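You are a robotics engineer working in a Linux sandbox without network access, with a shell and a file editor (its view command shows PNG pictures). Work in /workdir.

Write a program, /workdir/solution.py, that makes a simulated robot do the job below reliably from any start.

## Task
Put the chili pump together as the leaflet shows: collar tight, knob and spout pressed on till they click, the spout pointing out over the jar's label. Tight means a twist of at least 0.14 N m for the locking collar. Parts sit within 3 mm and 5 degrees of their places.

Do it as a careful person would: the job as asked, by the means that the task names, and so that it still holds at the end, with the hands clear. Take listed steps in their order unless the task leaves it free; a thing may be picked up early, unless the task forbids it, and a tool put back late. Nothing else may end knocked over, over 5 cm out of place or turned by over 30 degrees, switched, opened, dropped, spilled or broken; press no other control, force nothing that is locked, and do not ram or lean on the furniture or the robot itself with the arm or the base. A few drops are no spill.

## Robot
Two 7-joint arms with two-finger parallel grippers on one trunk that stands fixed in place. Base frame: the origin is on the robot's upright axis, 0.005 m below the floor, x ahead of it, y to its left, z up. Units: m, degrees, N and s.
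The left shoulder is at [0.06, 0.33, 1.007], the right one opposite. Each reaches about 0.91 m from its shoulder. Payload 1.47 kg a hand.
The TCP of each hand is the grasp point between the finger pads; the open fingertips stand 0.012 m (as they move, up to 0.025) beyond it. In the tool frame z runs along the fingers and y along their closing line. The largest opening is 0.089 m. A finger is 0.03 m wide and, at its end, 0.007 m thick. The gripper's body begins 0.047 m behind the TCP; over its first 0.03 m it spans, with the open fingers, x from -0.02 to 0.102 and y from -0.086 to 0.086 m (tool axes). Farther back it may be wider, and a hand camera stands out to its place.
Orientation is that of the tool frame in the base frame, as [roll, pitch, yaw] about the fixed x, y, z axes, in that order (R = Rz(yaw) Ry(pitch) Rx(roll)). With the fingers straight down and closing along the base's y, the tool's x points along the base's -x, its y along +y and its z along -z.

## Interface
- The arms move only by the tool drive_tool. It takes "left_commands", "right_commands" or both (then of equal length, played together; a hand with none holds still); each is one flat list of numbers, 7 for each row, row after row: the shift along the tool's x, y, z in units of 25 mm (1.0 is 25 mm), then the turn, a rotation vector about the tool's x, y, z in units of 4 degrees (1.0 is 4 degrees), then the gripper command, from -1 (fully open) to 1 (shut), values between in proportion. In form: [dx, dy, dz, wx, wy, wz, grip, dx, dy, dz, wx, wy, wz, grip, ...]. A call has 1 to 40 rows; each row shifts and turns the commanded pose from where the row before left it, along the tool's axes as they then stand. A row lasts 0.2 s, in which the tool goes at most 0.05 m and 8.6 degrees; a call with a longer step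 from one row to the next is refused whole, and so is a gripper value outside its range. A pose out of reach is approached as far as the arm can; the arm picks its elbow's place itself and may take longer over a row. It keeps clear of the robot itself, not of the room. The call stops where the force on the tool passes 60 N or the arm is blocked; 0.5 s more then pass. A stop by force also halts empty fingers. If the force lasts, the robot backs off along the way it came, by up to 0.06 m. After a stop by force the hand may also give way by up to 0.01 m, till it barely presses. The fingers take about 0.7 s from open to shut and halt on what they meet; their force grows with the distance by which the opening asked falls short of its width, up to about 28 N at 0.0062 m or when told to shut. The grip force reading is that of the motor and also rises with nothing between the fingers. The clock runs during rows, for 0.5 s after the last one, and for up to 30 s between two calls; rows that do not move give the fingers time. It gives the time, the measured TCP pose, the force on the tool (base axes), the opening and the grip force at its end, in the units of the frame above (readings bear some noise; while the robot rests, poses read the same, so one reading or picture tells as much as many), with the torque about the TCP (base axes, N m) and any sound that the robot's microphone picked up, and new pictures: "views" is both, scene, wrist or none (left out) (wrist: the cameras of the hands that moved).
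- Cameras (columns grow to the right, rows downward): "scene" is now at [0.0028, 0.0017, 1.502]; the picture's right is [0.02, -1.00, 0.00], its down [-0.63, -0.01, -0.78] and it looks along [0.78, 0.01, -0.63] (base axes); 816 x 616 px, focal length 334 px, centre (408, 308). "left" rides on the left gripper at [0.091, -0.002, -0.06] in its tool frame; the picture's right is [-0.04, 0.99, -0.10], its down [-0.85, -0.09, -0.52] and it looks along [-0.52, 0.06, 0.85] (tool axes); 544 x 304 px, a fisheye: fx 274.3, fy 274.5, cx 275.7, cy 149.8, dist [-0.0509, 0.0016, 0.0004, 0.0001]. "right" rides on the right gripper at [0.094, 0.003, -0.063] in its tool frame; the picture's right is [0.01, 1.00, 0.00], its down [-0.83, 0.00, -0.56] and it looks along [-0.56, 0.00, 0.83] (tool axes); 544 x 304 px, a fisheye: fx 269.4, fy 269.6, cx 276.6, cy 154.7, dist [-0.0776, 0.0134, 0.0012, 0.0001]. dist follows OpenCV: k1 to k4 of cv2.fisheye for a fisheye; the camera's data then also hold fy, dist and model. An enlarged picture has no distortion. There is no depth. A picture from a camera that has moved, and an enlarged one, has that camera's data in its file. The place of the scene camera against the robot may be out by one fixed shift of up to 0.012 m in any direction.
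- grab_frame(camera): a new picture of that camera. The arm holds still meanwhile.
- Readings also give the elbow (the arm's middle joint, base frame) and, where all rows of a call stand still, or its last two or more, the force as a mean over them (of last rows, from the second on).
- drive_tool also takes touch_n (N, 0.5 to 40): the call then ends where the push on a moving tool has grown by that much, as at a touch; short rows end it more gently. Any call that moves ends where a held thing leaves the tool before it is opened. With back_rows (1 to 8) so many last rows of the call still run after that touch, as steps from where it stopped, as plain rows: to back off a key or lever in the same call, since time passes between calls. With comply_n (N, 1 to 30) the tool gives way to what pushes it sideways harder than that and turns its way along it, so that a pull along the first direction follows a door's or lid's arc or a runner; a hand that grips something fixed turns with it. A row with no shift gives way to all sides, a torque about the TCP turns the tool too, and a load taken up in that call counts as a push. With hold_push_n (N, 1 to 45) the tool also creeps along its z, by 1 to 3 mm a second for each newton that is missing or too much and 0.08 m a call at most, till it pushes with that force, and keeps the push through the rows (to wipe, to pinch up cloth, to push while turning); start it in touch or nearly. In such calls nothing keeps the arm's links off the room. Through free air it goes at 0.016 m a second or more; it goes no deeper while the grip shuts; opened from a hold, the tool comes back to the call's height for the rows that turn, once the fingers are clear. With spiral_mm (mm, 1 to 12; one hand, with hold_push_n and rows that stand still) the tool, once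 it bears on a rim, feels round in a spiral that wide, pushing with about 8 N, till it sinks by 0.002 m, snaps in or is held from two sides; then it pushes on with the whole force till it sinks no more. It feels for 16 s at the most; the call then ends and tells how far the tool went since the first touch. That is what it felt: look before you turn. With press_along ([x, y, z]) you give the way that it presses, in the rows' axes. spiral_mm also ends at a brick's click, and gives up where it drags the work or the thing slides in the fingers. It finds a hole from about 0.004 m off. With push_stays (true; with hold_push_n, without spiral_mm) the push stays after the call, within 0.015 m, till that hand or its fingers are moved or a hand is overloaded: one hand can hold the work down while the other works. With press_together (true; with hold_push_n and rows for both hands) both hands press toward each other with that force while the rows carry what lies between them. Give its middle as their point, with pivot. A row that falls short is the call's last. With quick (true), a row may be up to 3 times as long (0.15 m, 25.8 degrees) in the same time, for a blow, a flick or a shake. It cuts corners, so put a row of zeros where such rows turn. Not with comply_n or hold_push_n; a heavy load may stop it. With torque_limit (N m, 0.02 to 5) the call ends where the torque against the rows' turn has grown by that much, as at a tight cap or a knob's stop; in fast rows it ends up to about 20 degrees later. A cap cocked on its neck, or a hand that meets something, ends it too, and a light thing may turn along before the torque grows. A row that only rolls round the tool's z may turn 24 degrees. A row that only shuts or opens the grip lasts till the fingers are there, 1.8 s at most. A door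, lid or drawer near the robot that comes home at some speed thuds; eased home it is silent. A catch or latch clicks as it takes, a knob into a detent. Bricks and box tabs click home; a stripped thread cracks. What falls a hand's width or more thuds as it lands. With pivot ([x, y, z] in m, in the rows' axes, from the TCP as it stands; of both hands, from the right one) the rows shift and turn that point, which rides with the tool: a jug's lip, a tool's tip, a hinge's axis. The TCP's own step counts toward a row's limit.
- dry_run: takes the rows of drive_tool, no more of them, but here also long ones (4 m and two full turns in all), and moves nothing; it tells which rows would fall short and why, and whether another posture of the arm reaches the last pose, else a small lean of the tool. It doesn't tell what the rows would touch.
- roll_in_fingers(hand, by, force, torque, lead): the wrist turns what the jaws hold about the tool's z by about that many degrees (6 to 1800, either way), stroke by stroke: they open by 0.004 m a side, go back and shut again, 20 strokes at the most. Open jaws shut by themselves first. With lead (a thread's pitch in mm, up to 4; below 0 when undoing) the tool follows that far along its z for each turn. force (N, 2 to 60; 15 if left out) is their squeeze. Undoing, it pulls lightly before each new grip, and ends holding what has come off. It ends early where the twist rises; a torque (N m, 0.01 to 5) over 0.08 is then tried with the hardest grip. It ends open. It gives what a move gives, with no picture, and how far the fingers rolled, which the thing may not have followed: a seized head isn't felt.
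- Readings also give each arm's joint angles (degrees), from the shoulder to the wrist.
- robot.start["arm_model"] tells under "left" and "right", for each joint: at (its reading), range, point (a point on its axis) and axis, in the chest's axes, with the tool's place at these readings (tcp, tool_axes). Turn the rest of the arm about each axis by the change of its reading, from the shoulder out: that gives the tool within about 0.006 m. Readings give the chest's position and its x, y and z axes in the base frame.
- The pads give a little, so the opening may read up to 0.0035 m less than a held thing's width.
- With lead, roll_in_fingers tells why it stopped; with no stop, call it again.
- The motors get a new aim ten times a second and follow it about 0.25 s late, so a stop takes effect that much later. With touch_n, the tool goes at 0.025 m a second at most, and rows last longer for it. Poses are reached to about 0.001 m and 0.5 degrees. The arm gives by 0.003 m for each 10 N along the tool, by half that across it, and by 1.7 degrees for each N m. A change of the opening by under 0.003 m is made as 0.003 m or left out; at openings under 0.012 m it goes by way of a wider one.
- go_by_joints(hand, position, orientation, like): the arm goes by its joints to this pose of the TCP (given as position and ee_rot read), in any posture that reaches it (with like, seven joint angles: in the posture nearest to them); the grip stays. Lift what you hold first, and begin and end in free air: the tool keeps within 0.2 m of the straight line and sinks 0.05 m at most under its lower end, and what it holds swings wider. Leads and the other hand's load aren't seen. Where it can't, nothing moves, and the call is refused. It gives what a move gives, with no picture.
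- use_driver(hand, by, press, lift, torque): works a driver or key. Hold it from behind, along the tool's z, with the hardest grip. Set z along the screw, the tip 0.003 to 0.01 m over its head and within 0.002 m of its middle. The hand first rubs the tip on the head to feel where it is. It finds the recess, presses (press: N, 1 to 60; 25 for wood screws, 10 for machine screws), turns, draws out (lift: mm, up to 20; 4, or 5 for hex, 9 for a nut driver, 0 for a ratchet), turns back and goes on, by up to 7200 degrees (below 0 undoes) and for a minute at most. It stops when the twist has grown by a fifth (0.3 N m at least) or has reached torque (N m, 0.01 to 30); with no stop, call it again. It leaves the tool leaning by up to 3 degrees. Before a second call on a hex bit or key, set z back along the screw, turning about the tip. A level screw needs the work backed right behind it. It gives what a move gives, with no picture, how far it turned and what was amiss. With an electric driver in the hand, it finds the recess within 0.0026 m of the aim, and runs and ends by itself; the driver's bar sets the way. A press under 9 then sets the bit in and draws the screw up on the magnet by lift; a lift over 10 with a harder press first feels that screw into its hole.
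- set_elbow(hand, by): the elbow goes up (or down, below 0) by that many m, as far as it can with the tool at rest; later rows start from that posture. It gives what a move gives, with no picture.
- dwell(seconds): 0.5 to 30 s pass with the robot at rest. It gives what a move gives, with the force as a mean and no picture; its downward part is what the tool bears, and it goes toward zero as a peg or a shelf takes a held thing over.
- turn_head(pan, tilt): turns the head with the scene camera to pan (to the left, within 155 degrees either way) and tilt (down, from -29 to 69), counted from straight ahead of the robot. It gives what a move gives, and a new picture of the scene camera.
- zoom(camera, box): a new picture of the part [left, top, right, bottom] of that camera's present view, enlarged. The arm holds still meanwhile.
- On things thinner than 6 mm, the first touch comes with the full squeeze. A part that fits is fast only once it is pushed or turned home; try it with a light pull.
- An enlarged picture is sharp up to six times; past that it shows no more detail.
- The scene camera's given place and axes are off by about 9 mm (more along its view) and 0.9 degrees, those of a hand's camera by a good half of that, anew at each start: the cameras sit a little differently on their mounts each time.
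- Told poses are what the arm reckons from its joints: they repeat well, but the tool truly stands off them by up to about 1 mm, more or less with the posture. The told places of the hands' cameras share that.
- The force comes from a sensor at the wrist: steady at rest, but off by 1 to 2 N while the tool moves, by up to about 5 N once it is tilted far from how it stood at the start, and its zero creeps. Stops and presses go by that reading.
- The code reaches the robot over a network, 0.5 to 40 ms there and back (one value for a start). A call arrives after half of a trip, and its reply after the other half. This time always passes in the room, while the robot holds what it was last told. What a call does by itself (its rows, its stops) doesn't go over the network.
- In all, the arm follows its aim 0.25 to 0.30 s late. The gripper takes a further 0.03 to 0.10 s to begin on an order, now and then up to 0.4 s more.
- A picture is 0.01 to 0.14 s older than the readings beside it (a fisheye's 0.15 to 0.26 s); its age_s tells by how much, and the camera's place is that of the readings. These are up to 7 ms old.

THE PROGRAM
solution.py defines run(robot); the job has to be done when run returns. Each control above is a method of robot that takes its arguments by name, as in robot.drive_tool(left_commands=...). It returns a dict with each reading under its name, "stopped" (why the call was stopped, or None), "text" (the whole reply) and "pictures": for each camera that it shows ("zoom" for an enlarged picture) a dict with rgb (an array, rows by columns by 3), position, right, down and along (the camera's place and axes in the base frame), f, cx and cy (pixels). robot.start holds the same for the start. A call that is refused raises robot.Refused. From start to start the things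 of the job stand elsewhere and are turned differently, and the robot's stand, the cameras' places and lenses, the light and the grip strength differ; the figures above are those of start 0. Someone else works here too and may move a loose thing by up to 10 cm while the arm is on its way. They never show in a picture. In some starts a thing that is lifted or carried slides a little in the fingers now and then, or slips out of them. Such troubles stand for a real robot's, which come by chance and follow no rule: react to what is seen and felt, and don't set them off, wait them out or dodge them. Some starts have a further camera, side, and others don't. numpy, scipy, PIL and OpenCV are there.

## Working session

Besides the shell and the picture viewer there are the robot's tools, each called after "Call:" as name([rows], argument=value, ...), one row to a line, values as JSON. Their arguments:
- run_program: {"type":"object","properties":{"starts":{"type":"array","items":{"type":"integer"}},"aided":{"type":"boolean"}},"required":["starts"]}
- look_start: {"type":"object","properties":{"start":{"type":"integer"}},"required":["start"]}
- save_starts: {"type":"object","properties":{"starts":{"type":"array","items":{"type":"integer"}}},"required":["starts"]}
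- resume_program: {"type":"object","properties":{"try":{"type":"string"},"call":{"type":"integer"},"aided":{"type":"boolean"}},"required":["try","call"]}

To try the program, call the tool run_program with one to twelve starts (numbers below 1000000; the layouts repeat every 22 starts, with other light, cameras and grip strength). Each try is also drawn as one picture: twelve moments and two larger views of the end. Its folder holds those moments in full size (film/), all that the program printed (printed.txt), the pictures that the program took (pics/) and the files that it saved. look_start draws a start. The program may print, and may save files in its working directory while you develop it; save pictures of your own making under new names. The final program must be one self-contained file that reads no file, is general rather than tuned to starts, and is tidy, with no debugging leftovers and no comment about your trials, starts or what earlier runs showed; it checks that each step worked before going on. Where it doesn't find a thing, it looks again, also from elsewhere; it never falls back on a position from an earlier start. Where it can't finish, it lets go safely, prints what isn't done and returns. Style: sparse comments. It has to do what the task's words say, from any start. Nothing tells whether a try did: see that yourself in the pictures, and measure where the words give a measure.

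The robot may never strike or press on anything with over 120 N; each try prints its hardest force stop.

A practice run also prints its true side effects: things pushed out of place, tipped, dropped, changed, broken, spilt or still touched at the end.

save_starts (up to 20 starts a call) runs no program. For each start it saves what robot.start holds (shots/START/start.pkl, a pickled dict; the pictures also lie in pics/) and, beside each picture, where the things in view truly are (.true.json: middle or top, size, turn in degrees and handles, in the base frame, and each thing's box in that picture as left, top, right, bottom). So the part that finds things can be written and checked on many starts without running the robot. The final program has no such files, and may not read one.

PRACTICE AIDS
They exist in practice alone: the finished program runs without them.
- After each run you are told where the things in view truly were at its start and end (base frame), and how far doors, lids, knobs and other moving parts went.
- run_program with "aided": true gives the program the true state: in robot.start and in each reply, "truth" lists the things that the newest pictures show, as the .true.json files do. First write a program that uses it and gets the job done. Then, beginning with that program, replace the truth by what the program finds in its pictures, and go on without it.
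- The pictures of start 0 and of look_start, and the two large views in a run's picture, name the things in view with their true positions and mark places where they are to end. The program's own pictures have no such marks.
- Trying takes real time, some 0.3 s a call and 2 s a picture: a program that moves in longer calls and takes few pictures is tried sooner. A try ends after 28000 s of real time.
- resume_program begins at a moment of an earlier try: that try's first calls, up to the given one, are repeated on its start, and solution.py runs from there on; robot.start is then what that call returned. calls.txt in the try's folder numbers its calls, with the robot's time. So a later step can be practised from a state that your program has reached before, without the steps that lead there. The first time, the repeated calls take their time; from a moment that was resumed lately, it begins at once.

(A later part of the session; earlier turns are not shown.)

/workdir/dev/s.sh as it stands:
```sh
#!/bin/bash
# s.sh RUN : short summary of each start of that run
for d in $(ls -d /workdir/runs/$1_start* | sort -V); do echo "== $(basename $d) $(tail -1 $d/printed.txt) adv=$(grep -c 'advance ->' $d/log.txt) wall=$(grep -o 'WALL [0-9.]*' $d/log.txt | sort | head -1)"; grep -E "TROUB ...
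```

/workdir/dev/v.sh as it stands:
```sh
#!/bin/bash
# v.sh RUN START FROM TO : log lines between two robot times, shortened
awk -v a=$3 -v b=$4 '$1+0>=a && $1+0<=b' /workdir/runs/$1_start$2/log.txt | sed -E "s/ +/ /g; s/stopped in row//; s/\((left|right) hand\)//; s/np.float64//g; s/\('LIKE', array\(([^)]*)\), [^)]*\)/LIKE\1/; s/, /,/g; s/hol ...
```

```bash
cd /workdir; dev/s.sh 037 10
```

```text
== 037_start6 The pump is put together. adv=13 wall=
 455.4 TROUBLE in advance the grip is not as wide as the part
 622.7 TROUBLE in look_at_load the spout is not in the fingers
 671.7 r heard: thud stopped in row 29 (right hand): the held thing left the tool
 671.7 TROUBLE in travel the spout is not in the fingers
 745.2 TROUBLE in travel the spout is not in the fingers
== 037_start7 The pump is put together. adv=14 wall=
 217.8 TROUBLE in advance the grip is not as wide as the part
== 037_start12 The pump is put together. adv=13 wall=WALL 0.091
 438.9 l heard: thud stopped in row 13 (left hand): the held thing left the tool
 438.9 TROUBLE in travel the knob is not in the fingers
== 037_start17 The pump is put together. adv=14 wall=WALL 0.089
== 037_start19 Not done: body, plunger, collar, knob, spout. adv=1 wall=
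 189.4 TROUBLE in travel the body is not in the fingers
 467.9 TROUBLE in pick no hand can take the body
 467.9 TROUBLE in pick no hand can take the body
== 037_start20 The pump is put together. adv=13 wall=WALL 0.022
 219.0 TROUBLE in advance the fingers met something on their way
 625.5 TROUBLE in travel the spout is not in the fingers
== 037_start21 The pump is put together. adv=12 wall=
 489.1 TROUBLE in look_at_load the spout is not in the fingers
== 037_start24 Not done: spout. adv=16 wall=WALL 
 462.7 TROUBLE in advance the fingers met something on their way
 502.7 TROUBLE in advance the fingers met something on their way
 857.8 l heard: thud, thud
 906.6 TROUBLE in advance the grip is not as wide as the part
 920.0 TROUBLE in pick no hand can take the spout
 920.0 TROUBLE in pick no hand can take the spout
== 037_start30 Not done: spout. adv=10 wall=WALL 0.024
 489.1 TROUBLE in travel the hand fell short
 489.1 NOWAY w063
 489.1 TROUBLE in travel there is no clear way
 518.8 TROUBLE in travel go_by_joints was refused: it found no way there; nothing moved
 518.8 TROUBLE in travel go_by_joints was refused: it found no way there; nothing moved
== 037_start31 The pump is put together. adv=16 wall=
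 257.3 TROUBLE in advance the grip is not as wide as the part
== 037_start35 The pump is put together. adv=13 wall=WALL 0.082
 613.9 TROUBLE in look_at_load the spout is not in the fingers
== 037_start38 The pump is put together. adv=14 wall=
```

```bash
cd /workdir; dev/v.sh 037 19 60 330 185 | grep -v -E "LIKE|best_guess|place w|pick w" | head -90
```

```text
 91.5 . l 2 [0.3404,0.3303,1.1467] [-180.0,30.2,134.6] F [0.4,0.3,-0.1] Mz -0.03 w 0.0441
 91.5 travel left [ 0.6136 -0.0942 0.9597] lean 170.0@-2 x@-2.5
 101.1 . l 40 [0.6138,-0.0944,0.9644] [180.0,-10.1,-2.6] F [0.5,0.4,0.3] Mz -0.02 w 0.0441
 102.3 . l 3 [0.6136,-0.0946,0.9601] [180.0,-10.1,-2.6] F [0.3,0.5,0.5] Mz -0.01 w 0.0441
 102.3 check -> body 0.86 [ 0.6269 -0.0686 0.7537] lean 0.0@15 x@177.6 err [ 1.9 -0.6 -1.3] true yaw 177.0 tilt 0 d013 0.2s
 103.9 . l 4 [0.6185,-0.0928,0.9359] [179.9,-10.1,-2.6] F [0.6,0.3,0.1] Mz -0.01 w 0.0441
 107.0 . l 13 {touch_n: 5} [0.6247,-0.0934,0.9011] [180.0,-10.0,-2.1] F [0.2,0.7,0.0] Mz -0.02 w 0.0441
 108.1 . l 2 [0.6246,-0.0935,0.9014] [180.0,-10.1,-2.1] F [0.3,1.0,0.2] Mz -0.03 w 0.0319
 109.9 . l 6 [0.625,-0.0934,0.9361] [179.9,-9.8,-2.1] F [0.5,0.3,-4.6] Mz -0.01 w 0.0319
 109.9 look_at_load -> 0.65 [ 0.6266 -0.0688 0.7883] lean 0.1@-5 x@177.5 err [ 0.7 0.2 -1.7] true yaw 177.0 tilt 0 d014 0.3s
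 109.9 place -> ([0.6833 0.3555 0.8946] lean 170.1@90 x@90.4,np.False_) 11.9s
 109.9 set_down 
 109.9 travel left [0.6833 0.3555 0.9296] lean 170.1@90 x@90.4
 131.4 . l 40 [0.6624,0.3541,0.9752] [180.0,-10.0,90.4] F [0.4,0.6,-4.4] Mz 0.01 w 0.0319
 133.7 . l 9 [0.6835,0.355,0.9303] [180.0,-10.0,90.4] F [0.6,0.6,-4.4] Mz 0.01 w 0.0319
 133.7 look_at_load -> 0.55 [0.6607 0.3547 0.763 ] lean 0.9@150 x@-92.8 err [ 0.6 0.3 -2. ] true yaw -93.0 tilt 1 d015 0.3s
 133.7 check -> jar 0.82 [0.7182 0.1456 0.7435] lean 0.0@156 x@26.2 err [ 0.2 -1.4 -2.3] true yaw 26.0 tilt 0 d016 0.2s
 133.7 place -> ([0.6486 0.356 0.9137] lean 169.5@-83 x@-87.0,np.False_) 11.7s
 133.7 set_down 
 133.7 travel left [0.6486 0.356 0.9487] lean 169.5@-83 x@-87.0
 155.5 . l 40 [0.6483,0.3559,0.948] [-179.5,-10.5,-86.9] F [0.2,0.7,-4.2] Mz -0.01 w 0.0319
 156.5 . l 2 [0.6483,0.3559,0.9481] [-179.5,-10.5,-86.8] F [0.2,0.7,-4.3] Mz 0.0 w 0.0319
 156.5 look_at_load -> 0.66 [0.6738 0.3558 0.7817] lean 0.1@-129 x@90.0 err [-0.3 -0.3 -1.3] true yaw 90.0 tilt 0 d017 0.2s
 160.4 . l 18 {touch_n: 4} [0.6489,0.3549,0.9102] [-179.2,-10.4,-86.9] F [0.5,0.6,-2.3] Mz 0.0 w 0.0319  16 : TOUCH
 161.5 . l 5 {touch_n: 4} [0.6489,0.3554,0.9102] [-179.2,-10.4,-86.9] F [0.4,0.6,-1.8] Mz 0.0 w 0.0319  3 : TOUCH
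 162.6 . l 2 [0.6489,0.3554,0.9102] [-179.2,-10.4,-86.9] F [0.4,0.5,0.1] Mz -0.01 w 0.0437
 164.5 . l 7 [0.6476,0.3663,0.9694] [-179.2,-10.4,-86.9] F [0.4,0.8,-0.1] Mz -0.01 w 0.0437
 164.5 advance -> (body,False,array([ 0.2141,-0.0156,0.3705,63.7752])) 45.5s
 164.5 advance body
 164.5 check -> jar 0.83 [0.718 0.1454 0.7438] lean 0.0@154 x@26.2 err [-0. -1.6 -1.9] true yaw 26.0 tilt 0 d018 0.2s
 164.5 check -> body 0.80 [0.6743 0.355 0.7438] lean 0.0@52 x@90.1 err [ 0.3 -1. -1.2] true yaw 90.0 tilt 0 d019 0.2s
 164.5 pick -> (left,(0.21),[0.6493 0.3542 0.8913] lean 170.0@90 x@90.1,[0.7062 0.1675 0.9073] lean 170.0@26 x@26.2) 0.2s
 166.1 . l 2 [0.6475,0.3662,0.9691] [-179.2,-10.4,-86.9] F [0.5,0.8,-0.1] Mz -0.01 w 0.0437
 166.1 travel left [0.6493 0.3438 0.9504] lean 170.0@90 x@90.1
 174.7 . l 40 [0.649,0.3444,0.9693] [-179.8,-9.7,87.3] F [0.0,1.0,-0.2] Mz 0.01 w 0.0437
 176.6 . l 7 [0.6495,0.3444,0.9504] [179.7,-9.7,89.8] F [0.5,0.9,0.2] Mz 0.01 w 0.0437
 176.6 check -> body 0.81 [0.6742 0.3567 0.7425] lean 0.0@46 x@90.1 err [ 0.2 0.7 -2.5] true yaw 90.0 tilt 0 d020 0.2s
 178.2 . l 4 [0.6492,0.3499,0.9247] [-179.8,-10.2,90.3] F [0.2,0.7,0.4] Mz 0.01 w 0.0437
 181.4 . l 13 {touch_n: 5} [0.6491,0.3554,0.8902] [-179.8,-10.2,90.2] F [0.2,0.7,0.2] Mz 0.01 w 0.0437
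 182.5 . l 2 [0.6491,0.3553,0.8903] [-179.9,-10.2,90.2] F [0.2,0.7,1.1] Mz 0.01 w 0.0319
 184.2 . l 6 [0.6481,0.3565,0.925] [-180.0,-9.8,90.3] F [0.2,0.7,-4.3] Mz 0.01 w 0.0319
 184.2 look_at_load -> 0.58 [0.6742 0.3574 0.7779] lean 0.4@165 x@90.2 err [ 0.7 0.5 -2.1] true yaw 90.0 tilt 0 d021 0.2s
 184.2 place -> ([0.706 0.1675 0.9071] lean 170.1@28 x@26.2,np.True_) 0.0s
 184.2 travel left [0.706 0.1675 1.0321] lean 170.1@28 x@26.2
 189.4 . l 27 [0.7029,0.1746,1.0564] [-179.8,-10.2,28.7] F [0.6,0.7,0.1] Mz -0.02 w 0.0  22 : the held thing left the tool
 189.4 TROUBLE in travel the body is not in the fingers
 189.4 let_go 
 189.4 advance body
 189.4 check -> jar 0.50 [0.7199 0.1463 0.7423] lean 0.0@-8 x@26.2 err [ 2.9 -0.7 -3.4] true yaw 26.0 tilt 0 d022 0.2s
 189.4 travel left [0.3401 0.3301 1.1471] lean 150.0@-45 x@134.8
 196.6 . l 32 [0.3403,0.3305,1.147] [179.8,30.0,134.7] F [0.2,0.7,-0.1] Mz -0.04 w 0.0
 198.2 . l 2 [0.3403,0.3304,1.147] [179.8,30.0,134.7] F [0.4,0.4,-0.1] Mz -0.04 w 0.0889
 198.2 check -> jar 0.50 [0.7171 0.146 0.7433] lean 0.0@147 x@26.1 err [ 0.1 -1. -2.4] true yaw 26.0 tilt 0 d023 0.2s
 198.2 check -> jar 0.51 [0.7172 0.146 0.7433] lean 0.0@179 x@26.1 err [ 0.2 -1. -2.5] true yaw 26.0 tilt 0 d024 0.2s
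 198.2 check -> jar 0.51 [0.7174 0.146 0.743 ] lean 0.0@-170 x@26.1 err [ 0.4 -1. -2.8] true yaw 26.0 tilt 0 d025 0.2s
 198.2 check -> jar 0.51 [0.7172 0.146 0.7432] lean 0.0@60 x@26.1 err [ 0.2 -1. -2.6] true yaw 26.0 tilt 0 d026 0.2s
 198.2 peek 
 198.2 travel right [ 0.6991 -0.116 1.0593] lean 160.0@16 x@16.0
 236.8 . r 39 [0.6987,-0.1163,1.0585] [180.0,-19.9,15.9] F [0.1,1.1,0.7] Mz -0.05 w 0.0889
 236.8 check -> body 0.08 [0.7156 0.1451 0.912 ] lean 3.6@117 x@30.2 err [ 30.3 19.7 113.8] true yaw 6.0 tilt 66 d027 0.2s
 236.8 travel right [ 0.3399 -0.3299 1.1471] lean 155.0@46 x@-139.2
 251.3 . r 40 [0.3404,-0.3311,1.1467] [178.0,25.0,-139.0] F [0.0,1.1,0.1] Mz -0.05 w 0.0889
 252.2 . r 2 [0.3405,-0.3311,1.1467] [178.0,25.0,-139.0] F [0.0,1.1,0.1] Mz -0.05 w 0.0889
 252.2 check -> body 0.07 [0.7238 0.1532 0.9119] lean 5.4@-178 x@24.0 err [ 33.1 22.9 113.5] true yaw 6.0 tilt 66 d028 0.2s
 252.2 check -> body 0.48 [0.7819 0.2691 0.8647] lean 122.9@5 x@-88.0 err [166.7 145.1 -58.2] true yaw 6.0 tilt 66 d029 0.2s
 252.2 check -> body 0.46 [0.7825 0.2694 0.864 ] lean 122.7@5 x@-88.1 err [167.4 145.2 -58.8] true yaw 6.0 tilt 66 d030 0.1s
 252.2 check -> body 0.30 [0.8502 0.151 0.764 ] lean 62.9@-165 x@-170.3 err [ 97.4 2.9 -78. ] true yaw 6.0 tilt 66 d031 0.2s
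 252.2 peek 
 252.2 travel right [0.7101 0.1396 1.0496] lean 140.0@34 x@33.8
```

View /workdir/runs/037_start19/d028_body.jpg

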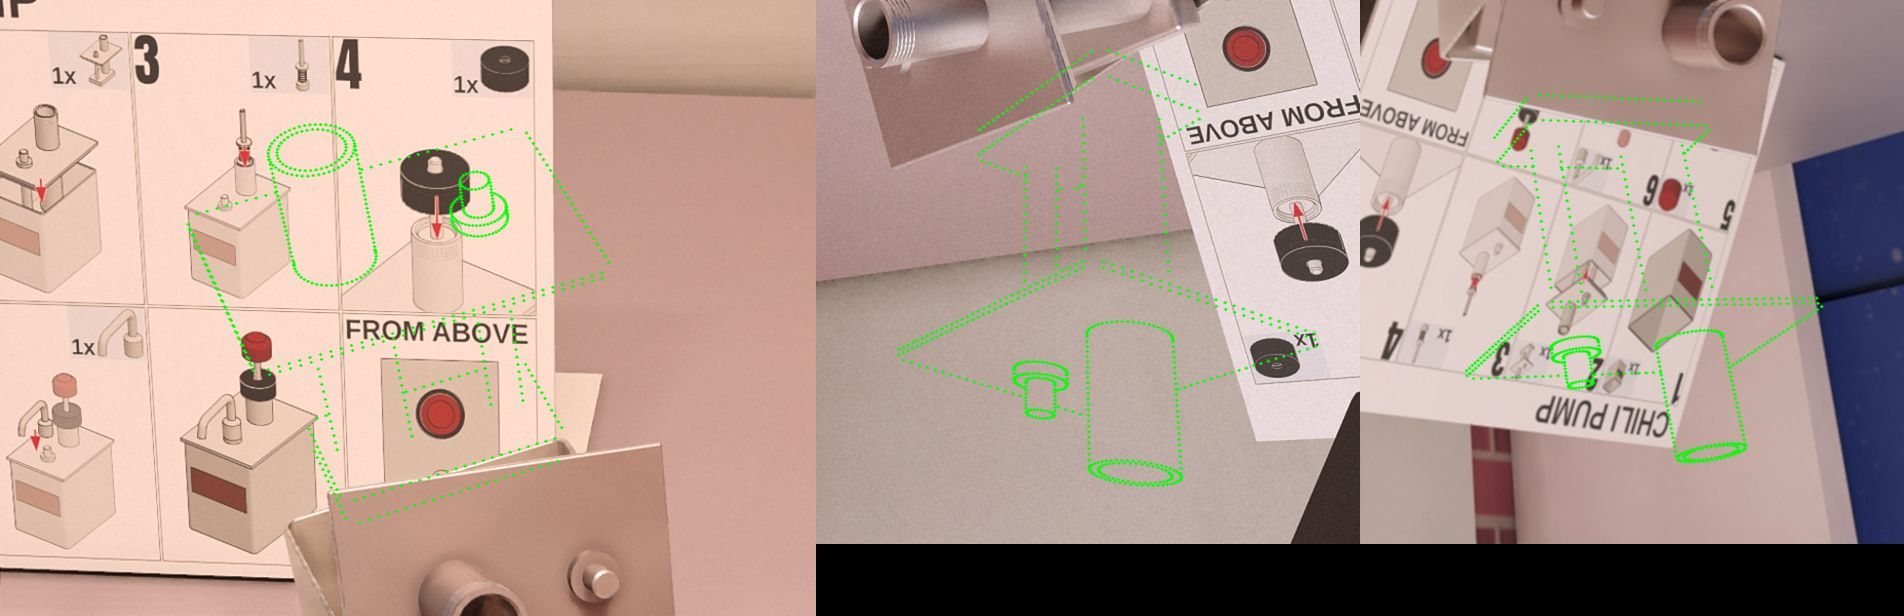

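```bash
cd /workdir; dev/v.sh 037 24 760 921 185 | grep -v -E "LIKE|best_guess|place w|pick w" | head -75
```

```text
 760.0 . l 6 {hp: 1} [0.6511,0.1493,0.8969] [179.9,70.5,141.3] F [1.0,0.5,2.2] Mz 0.03 w 0.0221
 760.0 sink -> (True,(-0.0011)) 0.1s
 761.1 . l 2 [0.6515,0.15,0.8968] [178.8,70.3,140.4] F [0.6,1.4,2.9] Mz 0.04 w 0.0341
 762.9 . l 6 [0.6065,0.1846,0.9165] [178.7,70.2,140.3] F [-0.5,0.4,-0.2] Mz 0.0 w 0.0343
 762.9 advance -> (spout,False,array([ 0.0012,-0.0009,0.4663,0.1159])) 2.3s
 762.9 advance spout
 762.9 check -> body 0.87 [0.6894 0.1628 0.7621] lean 0.0@28 x@-39.6 err [ 1.4 -0.2 -0.9] true yaw -40.0 tilt 0 d087 0.2s
 762.9 check -> spout 0.90 [0.6664 0.1361 0.8813] lean 4.7@-123 x@-42.2 err [ 1. -1.1 -1.7] true yaw -42.0 tilt 5 d088 0.1s
 762.9 pick -> (left,(0.31),[0.6631 0.132 0.9097] lean 165.3@51 x@-132.4,[0.6646 0.1334 0.9075] lean 169.6@51 x@-129.4) 0.3s
 765.3 . l 2 [0.6066,0.1843,0.9165] [178.7,70.2,140.3] F [-0.6,0.4,-0.2] Mz 0.0 w 0.0343
 765.3 travel left [0.6535 0.1203 0.9678] lean 165.3@51 x@-132.4
 774.1 . l 40 [0.6275,0.1569,0.9827] [147.9,-24.7,26.9] F [-0.6,0.5,-0.1] Mz 0.0 w 0.0343
 782.6 . l 40 [0.6541,0.1211,0.9807] [179.3,14.2,-132.4] F [-0.5,0.5,-0.4] Mz -0.01 w 0.0343
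 784.4 . l 6 [0.654,0.1209,0.9686] [179.3,14.2,-132.4] F [-0.4,0.4,-0.4] Mz -0.01 w 0.0343
 784.4 check -> jar 0.88 [0.6879 0.164 0.7463] lean 0.0@-105 x@-39.7 err [-0.1 -0. 0.6] true yaw -40.0 tilt 0 d089 0.2s
 784.4 check -> spout 0.84 [0.6657 0.1368 0.882 ] lean 5.1@-123 x@-42.3 err [ 0.1 -0.4 -1.2] true yaw -42.0 tilt 5 d090 0.2s
 786.6 . l 4 [0.6567,0.1252,0.9439] [178.8,15.2,-132.6] F [-0.3,0.3,-0.6] Mz -0.02 w 0.0343
 789.8 . l 13 {touch_n: 5} [0.6621,0.1329,0.9101] [179.2,14.9,-132.5] F [-0.4,0.3,-0.5] Mz -0.01 w 0.0343
 791.1 . l 2 [0.662,0.1323,0.9104] [179.6,15.1,-132.4] F [-1.0,-0.6,-0.5] Mz -0.01 w 0.0221
 792.9 . l 6 [0.6623,0.132,0.9459] [179.6,15.2,-132.4] F [-0.4,0.3,-1.0] Mz -0.01 w 0.0221
 792.9 look_at_load -> 0.46 [0.6674 0.1378 0.9164] lean 4.3@-128 x@-41.6 err [ 1.1 1.7 -1.3] true yaw -42.0 tilt 5 d091 0.1s
 792.9 place -> ([0.6629 0.1315 0.9087] lean 168.7@51 x@-130.1,np.True_) 0.0s
 792.9 travel left [0.6629 0.1315 1.0287] lean 168.7@51 x@-130.1
 795.5 . l 9 [0.6631,0.1314,1.029] [179.4,11.2,-130.2] F [-0.4,0.3,-0.7] Mz 0.0 w 0.0221
 795.5 check -> body 0.86 [0.6885 0.1642 0.7621] lean 0.0@117 x@-39.7 err [-0.5 0.2 -0.9] true yaw -40.0 tilt 0 d092 0.2s
 795.5 place -> ([0.6626 0.1331 0.9091] lean 169.1@50 x@-130.4,np.True_) 0.0s
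 795.5 travel left [0.6626 0.1331 0.9381] lean 169.1@50 x@-130.4
 798.2 . l 9 [0.6627,0.1326,0.9372] [-179.7,10.7,-130.5] F [-0.5,0.3,-0.8] Mz 0.0 w 0.0221
 798.2 align 
 799.5 . l 2 [0.664,0.1336,0.9373] [179.1,12.1,-130.7] F [-0.5,0.3,-0.8] Mz -0.01 w 0.0221
 799.5 align -> [0.6641 0.1331 0.9085] lean 168.3@53 x@-130.6 d093 0.3s
 799.5 sink 
 803.3 . l 20 {touch_n: 3.5} [0.664,0.1335,0.9102] [179.4,11.6,-130.7] F [-0.6,0.2,0.0] Mz 0.0 w 0.0221  16 : TOUCH
 804.4 . l 7 {touch_n: 3.5} [0.6639,0.1334,0.9102] [179.4,11.6,-130.7] F [-0.6,0.2,-0.1] Mz 0.0 w 0.0221  3 : TOUCH
 804.4 bear 
 807.0 . l 10 {hp: 13} [0.664,0.1333,0.9099] [179.6,11.8,-130.1] F [-7.5,3.3,13.5] Mz 0.02 w 0.0221
 809.5 . l 10 {hp: 21} [0.664,0.1338,0.9061] [179.8,12.1,-130.3] F [-6.6,4.0,19.4] Mz 0.02 w 0.0221
 812.1 . l 10 {hp: 29} [0.6638,0.1334,0.902] [179.5,12.3,-130.2] F [-6.9,4.1,28.8] Mz 0.17 w 0.0221
 813.8 . l 6 {hp: 1} [0.6641,0.1334,0.9022] [178.9,11.7,-130.3] F [-1.0,2.5,0.4] Mz 0.01 w 0.0221
 813.8 sink -> (True,(-0.0063)) 0.0s
 815.0 . l 2 [0.6639,0.1332,0.902] [179.2,11.3,-130.3] F [-0.3,0.2,-0.4] Mz -0.01 w 0.0341
 816.9 . l 7 [0.6566,0.1236,0.9605] [179.2,11.3,-130.3] F [-0.6,0.2,-0.5] Mz -0.02 w 0.0343
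 816.9 advance -> (spout,False,array([ 0.0003,-0.0063,0.3236,0.3559])) 2.9s
 816.9 advance spout
 816.9 check -> body 0.90 [0.69 0.1655 0.7613] lean 0.0@105 x@-39.4 err [ 1. 1.5 -1.7] true yaw -40.0 tilt 0 d094 0.2s
 816.9 check -> spout 0.84 [0.6664 0.1373 0.882 ] lean 5.3@-130 x@-38.8 err [-1. -0.1 -1.3] true yaw -39.0 tilt 5 d095 0.1s
 816.9 press 
 819.5 . l 2 [0.6567,0.1235,0.9604] [179.2,11.3,-130.3] F [-0.2,0.1,-0.4] Mz -0.02 w 0.0096
 819.5 travel left [0.6576 0.1262 0.9898] lean 180.0@-120 x@-30.0
 825.9 . l 29 [0.6578,0.1258,0.9902] [-179.5,-0.1,-30.1] F [-0.4,0.1,-0.8] Mz 0.0 w 0.0096
 827.3 . l 3 [0.6497,0.1253,0.9757] [179.8,0.1,-30.1] F [-0.5,0.0,-0.9] Mz 0.0 w 0.0096
 829.5 . l 8 {touch_n: 4} [0.6503,0.1249,0.9603] [179.9,0.0,-30.1] F [-0.8,0.2,2.3] Mz 0.0 w 0.0096
 829.5 bear 
 832.0 . l 10 {hp: 13} [0.658,0.1228,0.9598] [179.9,-1.0,-29.9] F [-1.4,-2.7,13.0] Mz 0.01 w 0.0096
 834.5 . l 10 {hp: 21} [0.6617,0.1246,0.9596] [179.8,-1.0,-30.4] F [-0.1,-3.6,20.5] Mz 0.01 w 0.0096
 837.1 . l 10 {hp: 29} [0.663,0.1248,0.9591] [-179.5,-1.3,-29.9] F [2.9,-3.7,28.3] Mz -0.01 w 0.0101
 839.6 . l 10 {hp: 37} [0.6589,0.1264,0.9308] [-179.8,0.7,-30.0] F [-3.3,-2.1,29.6] Mz 0.03 w 0.0101
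 841.4 . l 6 {hp: 1} [0.6491,0.1258,0.9265] [179.8,0.0,-30.0] F [-0.7,-0.1,-0.7] Mz 0.0 w 0.0101
 843.3 . l 7 [0.6493,0.1265,0.9667] [179.8,0.0,-30.0] F [-0.6,0.0,-0.8] Mz 0.0 w 0.0101
 843.3 advance -> (spout,False,array([0.0059,0.0037,8.7517,6.1016])) 1.2s
 843.3 advance spout
 843.3 check -> body 0.85 [0.6891 0.1633 0.7623] lean 0.0@112 x@-39.5 err [ 0.1 -0.7 -0.7] true yaw -40.0 tilt 0 d096 0.2s
 843.3 check -> spout 0.42 [0.6646 0.1347 0.8771] lean 0.0@-81 x@-34.1 err [-19.2 -6.1 -40.4] true yaw 60.0 tilt 1 d097 0.1s
 843.3 travel left [0.3398 0.33 1.1471] lean 150.0@-40 x@128.9
 852.7 . l 40 [0.3699,0.3076,1.1361] [167.3,24.0,111.2] F [-1.0,-0.1,-0.4] Mz 0.04 w 0.0101
 855.3 . l 10 [0.3384,0.3275,1.1471] [174.0,29.1,128.8] F [-0.7,0.3,-0.7] Mz 0.01 w 0.0101
 856.2 . l 2 [0.34,0.33,1.1472] [174.3,29.5,129.0] F [-0.8,0.2,-0.6] Mz 0.03 w 0.0101
 857.8 . l 2 [0.34,0.33,1.1472] [174.3,29.5,129.0] F [-1.0,0.3,-0.2] Mz 0.03 w 0.0883 heard: thud,thud
 857.8 check -> spout 0.18 [0.6681 0.1293 0.8827] lean 11.0@148 x@-34.8 err [276.2 215.8 870.5] true yaw -26.0 tilt 136 d098 0.1s
 857.8 check -> spout 0.75 [0.9029 0.2812 0.7588] lean 100.0@174 x@10.5 err [521.6 396.9 741. ] true yaw 11.0 tilt 99 d099 0.1s
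 857.8 pick -> (left,(16.97),[0.8478 0.3274 0.7723] lean 161.0@-0 x@77.8,[0.6236 0.1177 0.9354] lean 98.9@-38 x@-129.5) 5.8s
 857.8 pick -> (left,(16.97),[0.8478 0.3274 0.7723] lean 161.0@-0 x@77.8,[0.6236 0.1177 0.9354] lean 98.9@-38 x@-129.5) 11.6s
 857.8 pick -> (left,(16.97),[0.8478 0.3274 0.7723] lean 161.0@-0 x@77.8,[0.6236 0.1177 0.9354] lean 98.9@-38 x@-129.5) 17.5s
 886.0 . l 2 [0.34,0.33,1.1472] [174.3,29.5,129.0] F [-0.9,0.1,-0.1] Mz 0.04 w 0.0221
 886.0 travel left [0.8283 0.3275 0.8291] lean 161.0@-0 x@77.8
```

```bash
cd /workdir; dev/v.sh 037 24 728 760.1 185 | grep -v -E "LIKE|best_guess|place w|pick w" | head -30; for s in 17 20 21 6 7 12 35 31 38; do echo "-- $s"; awk '/advance spout/{f=1} f' runs/037_start$s/log.txt | grep -E "hold_push|heard: snap" | sed -E "s/ +/ /g; s/, /,/g; s/'hold_push_n'/hp/" | cut -c1-130; done; grep -E "leaflet" runs/037_start24/log.txt | cut -c1-150 | head -5
```

```text
 729.9 . l 19 [0.6512,0.1499,1.0184] [179.4,70.1,139.9] F [-0.6,0.5,-0.6] Mz 0.0 w 0.0221
 729.9 check -> body 0.88 [0.6892 0.1638 0.7632] lean 0.0@104 x@-39.8 err [ 0.2 -0.2 0.2] true yaw -40.0 tilt 0 d085 0.1s
 729.9 place -> ([0.6512 0.1498 0.9002] lean 110.0@-39 x@140.5,np.True_) 0.0s
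 729.9 travel left [0.6512 0.1498 0.9292] lean 110.0@-39 x@140.5
 734.1 . l 15 [0.651,0.1498,0.9296] [-179.8,69.7,141.2] F [-0.7,0.6,-0.6] Mz 0.0 w 0.0221
 734.1 align 
 735.3 . l 2 [0.6505,0.1498,0.9268] [179.2,70.1,140.3] F [-0.7,0.3,-0.7] Mz 0.03 w 0.0221
 735.3 align -> [0.6504 0.1501 0.898 ] lean 110.0@-39 x@141.1 d086 0.3s
 735.3 sink 
 739.1 . l 20 {touch_n: 3.5} [0.6506,0.1497,0.8994] [179.6,70.3,141.0] F [-0.8,0.7,0.4] Mz 0.02 w 0.0221  16 : TOUCH
 740.4 . l 7 {touch_n: 3.5} [0.6505,0.1496,0.8993] [179.5,70.6,140.9] F [-0.9,0.6,0.6] Mz 0.03 w 0.0221  3 : TOUCH
 740.4 bear 
 742.9 . l 10 {hp: 13} [0.6509,0.1495,0.8989] [179.6,71.0,140.7] F [-4.6,1.5,12.7] Mz -0.02 w 0.0221
 745.5 . l 10 {hp: 21} [0.6508,0.1496,0.8988] [179.0,70.8,140.1] F [-6.5,1.7,20.3] Mz -0.02 w 0.0221
 748.0 . l 10 {hp: 29} [0.6512,0.1493,0.8968] [179.0,71.0,140.3] F [-4.2,2.0,26.9] Mz -0.04 w 0.0221
 750.6 . l 10 {hp: 37} [0.6511,0.1494,0.8965] [179.0,71.5,140.4] F [-6.5,1.6,37.3] Mz -0.1 w 0.0221
 753.1 . l 10 {hp: 45} [0.6511,0.1494,0.8965] [179.2,71.3,140.5] F [-5.8,1.4,45.3] Mz -0.05 w 0.0221
 755.7 . l 10 {hp: 45} [0.6512,0.1492,0.8967] [178.9,70.8,140.4] F [-0.6,-0.5,45.6] Mz 0.02 w 0.0221
 758.2 . l 10 {hp: 45} [0.6512,0.1493,0.8967] [179.2,70.7,140.7] F [-0.4,-1.1,47.8] Mz 0.26 w 0.0221
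 760.0 . l 6 {hp: 1} [0.6511,0.1493,0.8969] [179.9,70.5,141.3] F [1.0,0.5,2.2] Mz 0.03 w 0.0221
 760.0 sink -> (True,(-0.0011)) 0.1s
-- 17
 598.4 . l 10 {hp: 13} [0.7073,0.3484,0.8937] [179.2,49.5,89.6] F [-3.5,-0.6,11.9] Mz -0.08 w 0.022 heard: snap
 600.1 . l 6 {hp: np.float64(1.6)} [0.7072,0.3484,0.8937] [179.3,49.4,89.8] F [-0.1,-1.0,-1.2] Mz -0.04 w 0.022
-- 20
 775.3 . r 6 {hp: 8,'spiral_mm': 3} [0.6566,0.0237,0.8959] [-179.4,71.5,-123.3] F [0.1,-1.1,1.0] Mz 0.22 w 0.022 the right tool we
 779.4 . r 6 {hp: np.float64(1.5)} [0.6566,0.0239,0.8962] [-179.2,70.9,-123.4] F [-0.1,-2.1,2.6] Mz 0.16 w 0.022
-- 21
 564.1 . l 7 {'touch_n': 3.5} [0.6338,0.2528,0.8984] [-179.3,61.2,166.0] F [-0.6,0.6,-0.8] Mz -0.06 w 0.0216 heard: snap stopped i
 567.1 . l 6 {hp: 1} [0.6343,0.2526,0.8983] [-179.1,61.2,165.9] F [0.4,0.2,2.3] Mz -0.04 w 0.0216
-- 6
 816.6 . r 10 {hp: 13} [0.6376,0.2171,0.8922] [178.0,-71.8,33.6] F [-5.1,-3.1,11.9] Mz -0.29 w 0.0216 heard: snap
 818.4 . r 6 {hp: 1} [0.6377,0.2172,0.8924] [177.9,-71.2,33.6] F [0.0,2.1,2.1] Mz -0.16 w 0.0216
-- 7
 628.2 . r 10 {hp: 13} [0.5975,0.1336,0.9] [179.8,49.1,-136.0] F [-3.2,-4.0,13.4] Mz 0.11 w 0.0221
 630.7 . r 10 {hp: 21} [0.5979,0.1338,0.8998] [179.6,49.1,-136.0] F [-2.0,-2.7,20.1] Mz 0.11 w 0.0221
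 633.3 . r 10 {hp: 29} [0.5981,0.1341,0.8989] [179.8,49.0,-136.1] F [-0.9,-1.4,28.2] Mz 0.18 w 0.0221
 636.3 . r 10 {hp: 37} [0.5983,0.1341,0.8991] [179.7,49.0,-136.0] F [-0.8,-1.5,1.5] Mz 0.15 w 0.0221 stopped in row 10 (right hand
 638.9 . r 10 {hp: 45} [0.5981,0.134,0.8984] [-179.9,51.1,-135.8] F [-16.4,-14.5,45.0] Mz 0.21 w 0.0221
 641.9 . r 10 {hp: 45} [0.5987,0.1345,0.8988] [180.0,49.8,-135.8] F [-1.8,-2.1,2.5] Mz 0.16 w 0.0221 stopped in row 10 (right hand
 645.0 . r 10 {hp: 45} [0.6006,0.1352,0.8986] [-180.0,51.2,-135.8] F [-0.7,-0.7,2.5] Mz 0.09 w 0.0221 stopped in row 10 (right han
 646.7 . r 6 {hp: 1} [0.6079,0.1451,0.8989] [-177.6,57.6,-134.0] F [-4.8,-2.7,-0.4] Mz 0.17 w 0.0221
 683.4 . l 10 {hp: 13} [0.616,0.1693,0.9629] [-180.0,-0.6,-30.0] F [-2.8,0.4,13.2] Mz -0.02 w 0.0
 686.0 . l 10 {hp: 21} [0.616,0.1674,0.963] [-179.7,-0.3,-30.0] F [-3.8,1.6,21.0] Mz -0.02 w 0.0
 688.6 . l 10 {hp: 29} [0.6167,0.1704,0.9623] [-180.0,-0.6,-29.8] F [-4.9,3.4,29.4] Mz -0.02 w 0.0
 691.1 . l 10 {hp: 37} [0.6152,0.1676,0.962] [-180.0,-0.7,-29.9] F [-5.1,1.3,36.4] Mz 0.01 w 0.0 heard: snap
 692.9 . l 6 {hp: 1} [0.6128,0.171,0.9623] [-179.9,0.0,-30.0] F [-0.4,-1.7,2.1] Mz 0.0 w 0.0
-- 12
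 622.8 . r 10 {hp: 13} [0.6133,0.1797,0.8984] [-176.5,71.7,-116.4] F [-4.6,-4.1,12.4] Mz 0.12 w 0.022
 625.4 . r 10 {hp: 21} [0.6129,0.1791,0.8972] [-179.0,72.1,-119.3] F [-2.6,-4.3,20.6] Mz 0.14 w 0.022 heard: snap
 627.2 . r 6 {hp: 1} [0.6128,0.179,0.8977] [-178.6,70.8,-118.9] F [1.5,0.1,1.7] Mz -0.09 w 0.022
-- 35
 689.1 . l 10 {hp: 13} [0.6301,0.0897,0.8858] [179.8,-70.5,-53.7] F [-5.5,3.5,11.9] Mz -0.19 w 0.022 heard: snap
 690.9 . l 6 {hp: 1} [0.6301,0.0894,0.886] [179.8,-69.9,-53.3] F [-0.4,2.7,-0.2] Mz -0.05 w 0.022
-- 31
 899.5 . l 10 {hp: 13} [0.7097,0.1535,0.8878] [-179.5,70.7,110.6] F [-3.2,1.8,12.9] Mz -0.15 w 0.0221 heard: snap
 901.3 . l 6 {hp: 1} [0.7092,0.1534,0.8879] [-179.2,70.4,111.0] F [0.3,-0.1,1.2] Mz 0.01 w 0.0221
-- 38
 744.0 . l 10 {hp: 13} [0.6847,0.0924,0.8946] [179.7,-70.2,63.2] F [-2.1,1.6,12.6] Mz -0.1 w 0.0221 heard: snap
 745.8 . l 6 {hp: np.float64(1.6)} [0.6842,0.0927,0.8948] [-180.0,-69.8,62.8] F [0.1,1.1,1.6] Mz -0.14 w 0.0221
  57.6  best_guess -> leaflet 1 0.79 3.8s
  57.6  check -> leaflet 0.74 [0.8728 0.3841 0.7465] lean 0.0@23 x@-106.3  d005 0.2s
```

View /workdir/runs/037_start24/d099_spout.jpg

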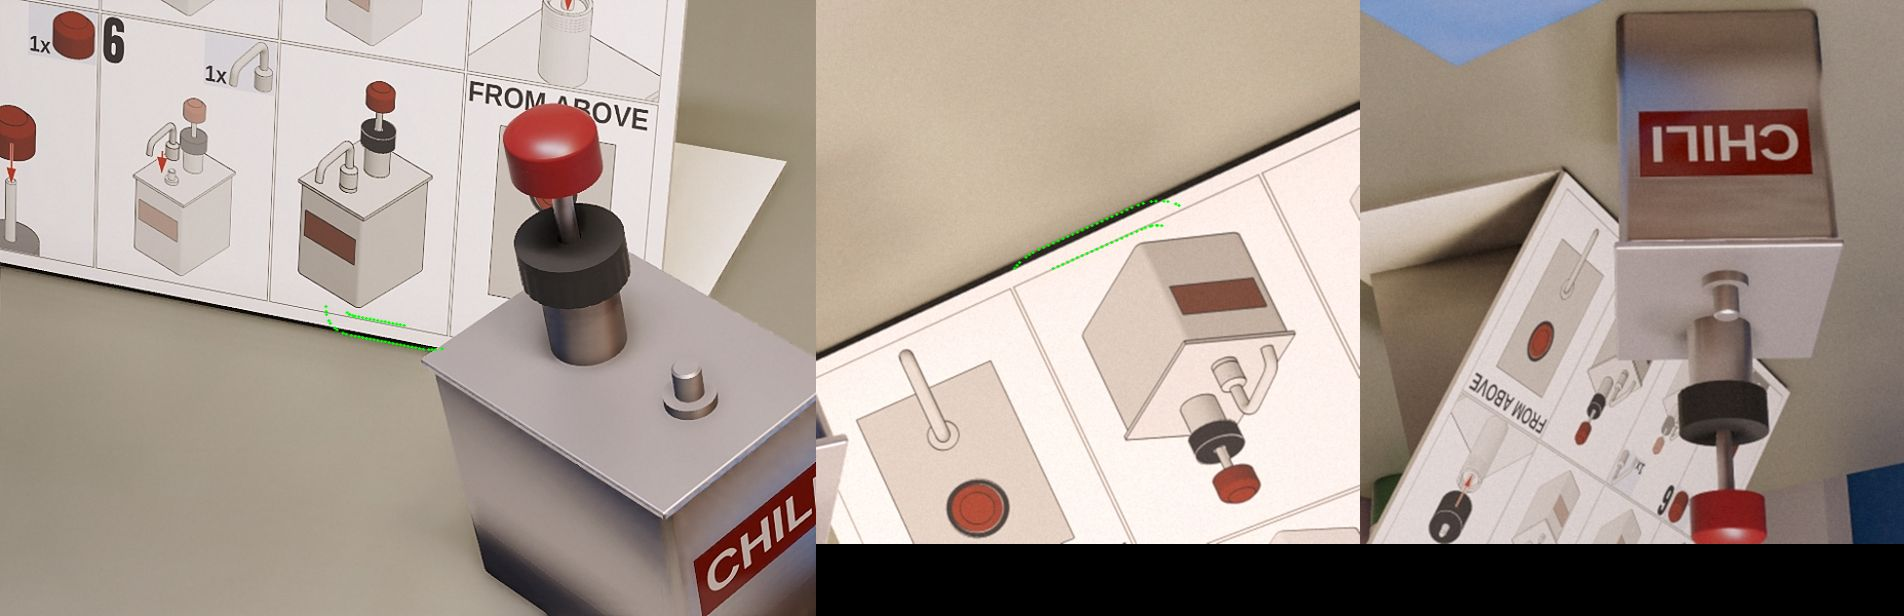

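```bash
cd /workdir; f() { echo "--- $1"; dev/v.sh 037 $1 $2 $3 175 | grep -v -E "LIKE|best_guess|place w|pick w|let_go|advance|travel|check -> (body|jar|board)" | tail -$4; }; f 21 478 489.2 10; f 35 603 614 9; f 6 612 622.8 9; f 6 448 455.5 8; f 7 210 217.9 8;  f 31 250 257.4 8
```

```text
--- 21
 480.6 . l 40 [0.6303,-0.2067,0.8255] [-178.7,-38.7,-74.1] F [0.2,0.4,0.3] Mz -0.02 w 0.0341
 482.0 . l 4 [0.6305,-0.2069,0.8155] [-178.7,-38.7,-74.1] F [0.1,0.2,0.0] Mz -0.02 w 0.0341
 482.0 check -> spout 0.84 [ 0.6518 -0.2692 0.754 ] lean 98.9@107 x@114.4 err [ 0.5 -1. -1.4] true yaw 115.0 tilt 99 d056 0.2s
 483.5 . l 4 [0.6364,-0.2229,0.798] [-178.2,-38.7,-74.4] F [0.3,0.0,0.0] Mz -0.03 w 0.0341
 486.7 . l 13 {touch_n: 5} [0.6432,-0.2434,0.7712] [-178.4,-39.1,-74.3] F [-0.1,-0.3,-0.3] Mz 0.02 w 0.0341
 487.8 . l 2 [0.6435,-0.2431,0.771] [-178.4,-39.1,-74.1] F [0.1,0.0,0.1] Mz -0.01 w 0.0221
 489.1 . l 6 [0.6436,-0.2427,0.8002] [-178.4,-39.1,-74.0] F [0.0,0.0,-0.2] Mz 0.01 w 0.0  5 : the held thing left the tool
 489.1 TROUBLE in look_at_load the spout is not in the fingers
--- 35
 603.4 . l 40 [0.5576,-0.1105,0.8907] [-178.6,-28.9,28.6] F [0.2,0.7,-0.3] Mz -0.03 w 0.034
 605.9 . l 10 [0.5573,-0.11,0.8271] [-178.6,-28.9,28.6] F [-0.1,1.0,-0.6] Mz -0.06 w 0.034
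 605.9 check -> spout 0.79 [ 0.6027 -0.0832 0.7585] lean 98.7@-148 x@-122.9 err [ 2.8 1.7 -1.2] true yaw -143.0 tilt 99 d063 0.2s
 607.8 . l 4 [0.5715,-0.1067,0.8057] [-175.3,-28.8,30.1] F [-0.1,0.9,-0.6] Mz -0.04 w 0.034
 611.0 . l 13 {touch_n: 5} [0.5841,-0.0967,0.7764] [-175.3,-28.8,30.1] F [0.2,0.7,-0.7] Mz -0.02 w 0.034
 612.4 . l 2 [0.5839,-0.097,0.7782] [-175.0,-28.5,30.0] F [0.7,1.5,1.8] Mz -0.06 w 0.022
 613.9 . l 6 [0.5836,-0.097,0.8119] [-175.0,-28.4,30.0] F [0.2,0.9,-1.0] Mz -0.03 w 0.0  6 : the held thing left the tool
 613.9 TROUBLE in look_at_load the spout is not in the fingers
 613.9 check -> spout 0.28 [ 0.5987 -0.0855 0.7928] lean 103.3@-147 x@-125.1 err [-8.6 -7.3 30. ] true yaw -141.0 tilt 99 d065 0.1s
--- 6
 615.7 . r 27 [0.6873,-0.2631,0.8199] [-179.1,-29.2,74.0] F [0.0,0.9,0.0] Mz 0.0 w 0.0335
 615.7 check -> spout 0.82 [ 0.699 -0.2109 0.7527] lean 98.7@-106 x@-85.6 err [ 0.4 2. -0.6] true yaw -98.0 tilt 99 d069 0.2s
 617.1 . r 3 [0.6906,-0.2488,0.8007] [-176.3,-28.5,72.6] F [0.0,0.8,0.1] Mz -0.01 w 0.0335
 620.2 . r 13 {touch_n: 5} [0.6929,-0.2325,0.7703] [-176.1,-28.9,72.5] F [0.2,0.5,0.2] Mz 0.03 w 0.0335
 621.4 . r 2 [0.6929,-0.2325,0.7705] [-176.1,-29.0,72.5] F [0.3,0.7,0.5] Mz 0.04 w 0.022
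 622.7 . r 6 [0.6935,-0.2327,0.8013] [-176.2,-28.9,72.5] F [-0.4,0.6,0.0] Mz -0.02 w 0.0  5 : the held thing left the tool
 622.7 TROUBLE in look_at_load the spout is not in the fingers
 622.7 check -> spout 0.23 [ 0.697 -0.2128 0.7789] lean 102.8@-92 x@-65.4 err [ 6.7 8.1 21.9] true yaw -97.0 tilt 99 d071 0.1s
--- 6
 451.0 . l 13 {touch_n: 5} [0.5164,-0.1826,0.7657] [-179.5,0.0,-45.0] F [-0.1,0.0,1.2] Mz 0.0 w 0.048
 452.3 . l 2 [0.5164,-0.1826,0.7658] [-179.5,0.0,-45.0] F [0.0,-0.2,1.0] Mz 0.0 w 0.0
 453.7 . l 2 [0.5164,-0.1826,0.7658] [-179.5,0.0,-45.0] F [0.0,-0.1,1.1] Mz 0.01 w 0.048
 455.4 . l 6 [0.5166,-0.1835,0.8261] [-179.5,0.0,-45.0] F [0.4,-0.4,1.2] Mz 0.0 w 0.048
 455.4 check -> knob 0.00 [ 0.5209 -0.1913 0.7319] lean 9.5@-161 x@-0.3 err [-57.8 58.1 -7.2] true yaw 80.0 tilt 0 d051 0.2s
--- 7
 210.2 . r 3 [0.7386,-0.1363,0.8089] [-177.6,-8.6,14.7] F [0.4,-0.1,-0.2] Mz 0.01 w 0.0557
 213.4 . r 13 {touch_n: 5} [0.7446,-0.1342,0.775] [-177.6,-8.6,14.1] F [0.3,-0.4,-0.1] Mz 0.01 w 0.0557
 214.7 . r 2 [0.7446,-0.1342,0.7751] [-177.6,-8.6,14.1] F [0.1,-0.5,-0.1] Mz 0.01 w 0.0
 216.1 . r 2 [0.7446,-0.1341,0.7751] [-177.6,-8.6,14.1] F [0.3,-0.5,-0.1] Mz 0.01 w 0.056
 217.8 . r 6 [0.7361,-0.1383,0.8337] [-177.7,-8.8,14.1] F [0.8,-0.2,0.0] Mz 0.02 w 0.056
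 217.8 check -> collar 0.16 [ 0.7371 -0.1388 0.7531] lean 22.5@13 x@-0.8 err [-81.3 24.1 9.8] true yaw -9.0 tilt 0 d032 0.2s
--- 31
 252.4 . l 13 {touch_n: 5} [0.659,-0.1554,0.7776] [-179.5,-20.3,-45.5] F [-1.1,0.3,3.4] Mz 0.06 w 0.0561
 254.0 . l 2 [0.6583,-0.1551,0.7749] [-179.7,-20.2,-45.4] F [0.0,0.3,0.3] Mz -0.01 w 0.0
 255.3 . l 2 [0.6583,-0.1551,0.775] [-179.7,-20.2,-45.4] F [0.0,0.1,0.3] Mz -0.01 w 0.0556
 257.3 . l 7 [0.6432,-0.1405,0.8318] [-179.8,-20.2,-45.4] F [0.1,-0.1,0.0] Mz -0.01 w 0.0556
 257.3 check -> collar 0.06 [ 0.6561 -0.1538 0.7424] lean 4.6@-64 x@0.1 err [-51.6 -37.4 -2.1] true yaw -61.0 tilt 0 d036 0.2s
```

```bash
cd /workdir; dev/v.sh 037 30 440 525 330 | grep -v -E "best_guess|place w|pick w|check -> (body|jar|board)" | head -48
```

```text
 453.8 . l 2 [0.5327,0.3859,1.0482] [-180.0,0.1,-0.1] F [-0.2,0.2,-0.2] Mz 0.01 w 0.034
 453.8 travel left [0.724 0.0496 0.8261] lean 151.2@-87 x@-90.6
 462.4 . l 40 [0.7234,0.0491,0.8265] [-178.4,-28.7,-90.6] F [0.0,-0.2,0.3] Mz 0.0 w 0.034
 463.4 . l 2 [0.7235,0.0492,0.8269] [-178.4,-28.7,-90.6] F [0.2,0.1,-0.2] Mz -0.01 w 0.034
 463.4 check -> spout 0.85 [ 0.7256 -0.0033 0.7571] lean 98.8@90 x@98.2 err [ 0.7 -1.1 -1.2] true yaw 98.0 tilt 99 d061 0.2s
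 465.0 . l 4 [0.7247,0.0357,0.8047] [-178.4,-28.7,-90.6] F [0.0,0.2,-0.2] Mz 0.01 w 0.034
 468.1 . l 13 {touch_n: 5} [0.7252,0.0186,0.7746] [-178.7,-28.9,-90.5] F [-0.1,-0.2,-0.1] Mz 0.02 w 0.034
 469.3 . l 2 [0.7253,0.0186,0.7747] [-178.7,-28.9,-90.5] F [0.1,0.3,-0.2] Mz -0.01 w 0.022
 471.0 . l 6 [0.7251,0.0187,0.8094] [-178.7,-28.9,-90.5] F [0.0,0.0,-0.6] Mz 0.0 w 0.022
 471.0 look_at_load -> 0.77 [ 0.7263 -0.0035 0.7923] lean 98.8@90 x@99.8 err [ 1.2 -0.7 -1.1] true yaw 99.0 tilt 99 d062 0.2s
 471.0 place -> ([0.497 0.4393 0.8963] lean 110.1@16 x@-165.8,np.True_) 0.0s
 471.0 travel left [0.497 0.4393 1.0163] lean 110.1@16 x@-165.8
 479.9 . l 40 [0.4985,0.4409,1.0678] [179.1,69.9,-165.4] F [0.0,-0.3,-0.3] Mz 0.04 w 0.022
 482.3 . l 9 [0.4982,0.4402,1.016] [179.0,69.9,-165.4] F [-0.2,0.1,-0.5] Mz -0.01 w 0.022
 482.3 place -> ([0.4981 0.4386 0.8962] lean 110.1@16 x@-165.7,np.True_) 0.0s
 482.3 travel left [0.4981 0.4386 0.9252] lean 110.1@16 x@-165.7
 483.7 . l 0 LIKE[ -74.,-26.,50.,168.,-23.,-47.,-149.] [0.4986,0.4403,1.0158] [178.9,69.9,-165.5] F [-0.1,0.0,-0.4] Mz -0.01 w 0.022
 484.6 . l 0 LIKE[ -85.,-32.,57.,167.,-31.,-50.,-138.] [0.4986,0.44,1.0161] [179.2,70.0,-165.2] F [-0.2,-0.3,-0.3] Mz 0.03 w 0.022
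 487.2 . l 15 [0.4391,0.4252,1.0025] [179.2,70.0,-165.2] F [-0.2,0.2,-0.5] Mz -0.03 w 0.022 left hand out of reach,approached as far as the arm can: row 7 (row 7: the arm would meet the robots body; short by 0.023 m and 0.0 degrees)
 489.1 . l 10 [0.4653,0.4311,0.9687] [179.2,70.0,-165.2] F [-0.2,-0.1,-0.4] Mz 0.01 w 0.022 left hand out of reach,approached as far as the arm can: row 5 (row 5: the arm would meet the robots body; short by 0.011 m and 0.0 degrees)
 489.1 TROUBLE in travel the hand fell short
 489.1 let_go 
 489.1 set_down 
 489.1 travel left [0.5949 0.6807 0.8092] lean 150.9@-21 x@-20.4
 489.1 NOWAY w063
 489.1 TROUBLE in travel there is no clear way
 509.0 . l 40 {touch_n: 4} [0.4651,0.4312,0.9687] [179.2,70.0,-165.2] F [-0.4,0.1,-0.4] Mz -0.02 w 0.022
 517.0 . l 37 {touch_n: 4} [0.4651,0.4312,0.9687] [179.2,70.0,-165.2] F [-0.4,0.2,-0.4] Mz -0.03 w 0.022
 518.1 . l 2 [0.4651,0.4311,0.9683] [179.2,70.0,-165.1] F [-0.4,0.1,-0.5] Mz -0.02 w 0.0344
 518.8 . l 7 [0.4651,0.4311,0.9684] [179.2,70.0,-165.2] F [-0.1,-0.1,-0.3] Mz 0.02 w 0.0344 left hand out of reach,approached as far as the arm can: row 1 (row 1: the arm would meet the robots body; short by 0.01 m and 0.0 degrees)
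 518.8 advance spout
 518.8 check -> spout 0.13 [0.4849 0.435 0.9506] lean 8.5@47 x@-155.4 err [ 2.3 -4.6 22.1] true yaw -166.0 tilt 8 d065 0.1s
 518.8 travel left [0.34 0.33 1.1471] lean 170.0@-11 x@154.1
 518.8 TROUBLE in travel go_by_joints was refused: it found no way there; nothing moved
 518.8 let_go 
 518.8 advance spout
 518.8 check -> spout 0.12 [0.4867 0.4371 0.9516] lean 4.6@-80 x@-155.9 err [ 1.9 -8.1 27.3] true yaw -166.0 tilt 8 d067 0.2s
 518.8 travel left [0.34 0.33 1.1471] lean 170.0@-11 x@154.1
 518.8 TROUBLE in travel go_by_joints was refused: it found no way there; nothing moved
 518.8 let_go 
 518.8 advance spout
 518.8 check -> spout 0.12 [0.4863 0.4369 0.9521] lean 5.5@-111 x@-160.3 err [ 2.1 -7.7 27.6] true yaw -166.0 tilt 8 d069 0.2s
 518.8 travel left [0.34 0.33 1.1471] lean 170.0@-11 x@154.1
 518.8 TROUBLE in travel go_by_joints was refused: it found no way there; nothing moved
 518.8 let_go 
 518.8 advance spout
 518.8 check -> spout 0.13 [0.4846 0.4352 0.9505] lean 7.7@43 x@-156.3 err [ 2.5 -4.7 22.5] true yaw -166.0 tilt 8 d071 0.2s
 518.8 travel left [0.34 0.33 1.1471] lean 170.0@-11 x@154.1
```

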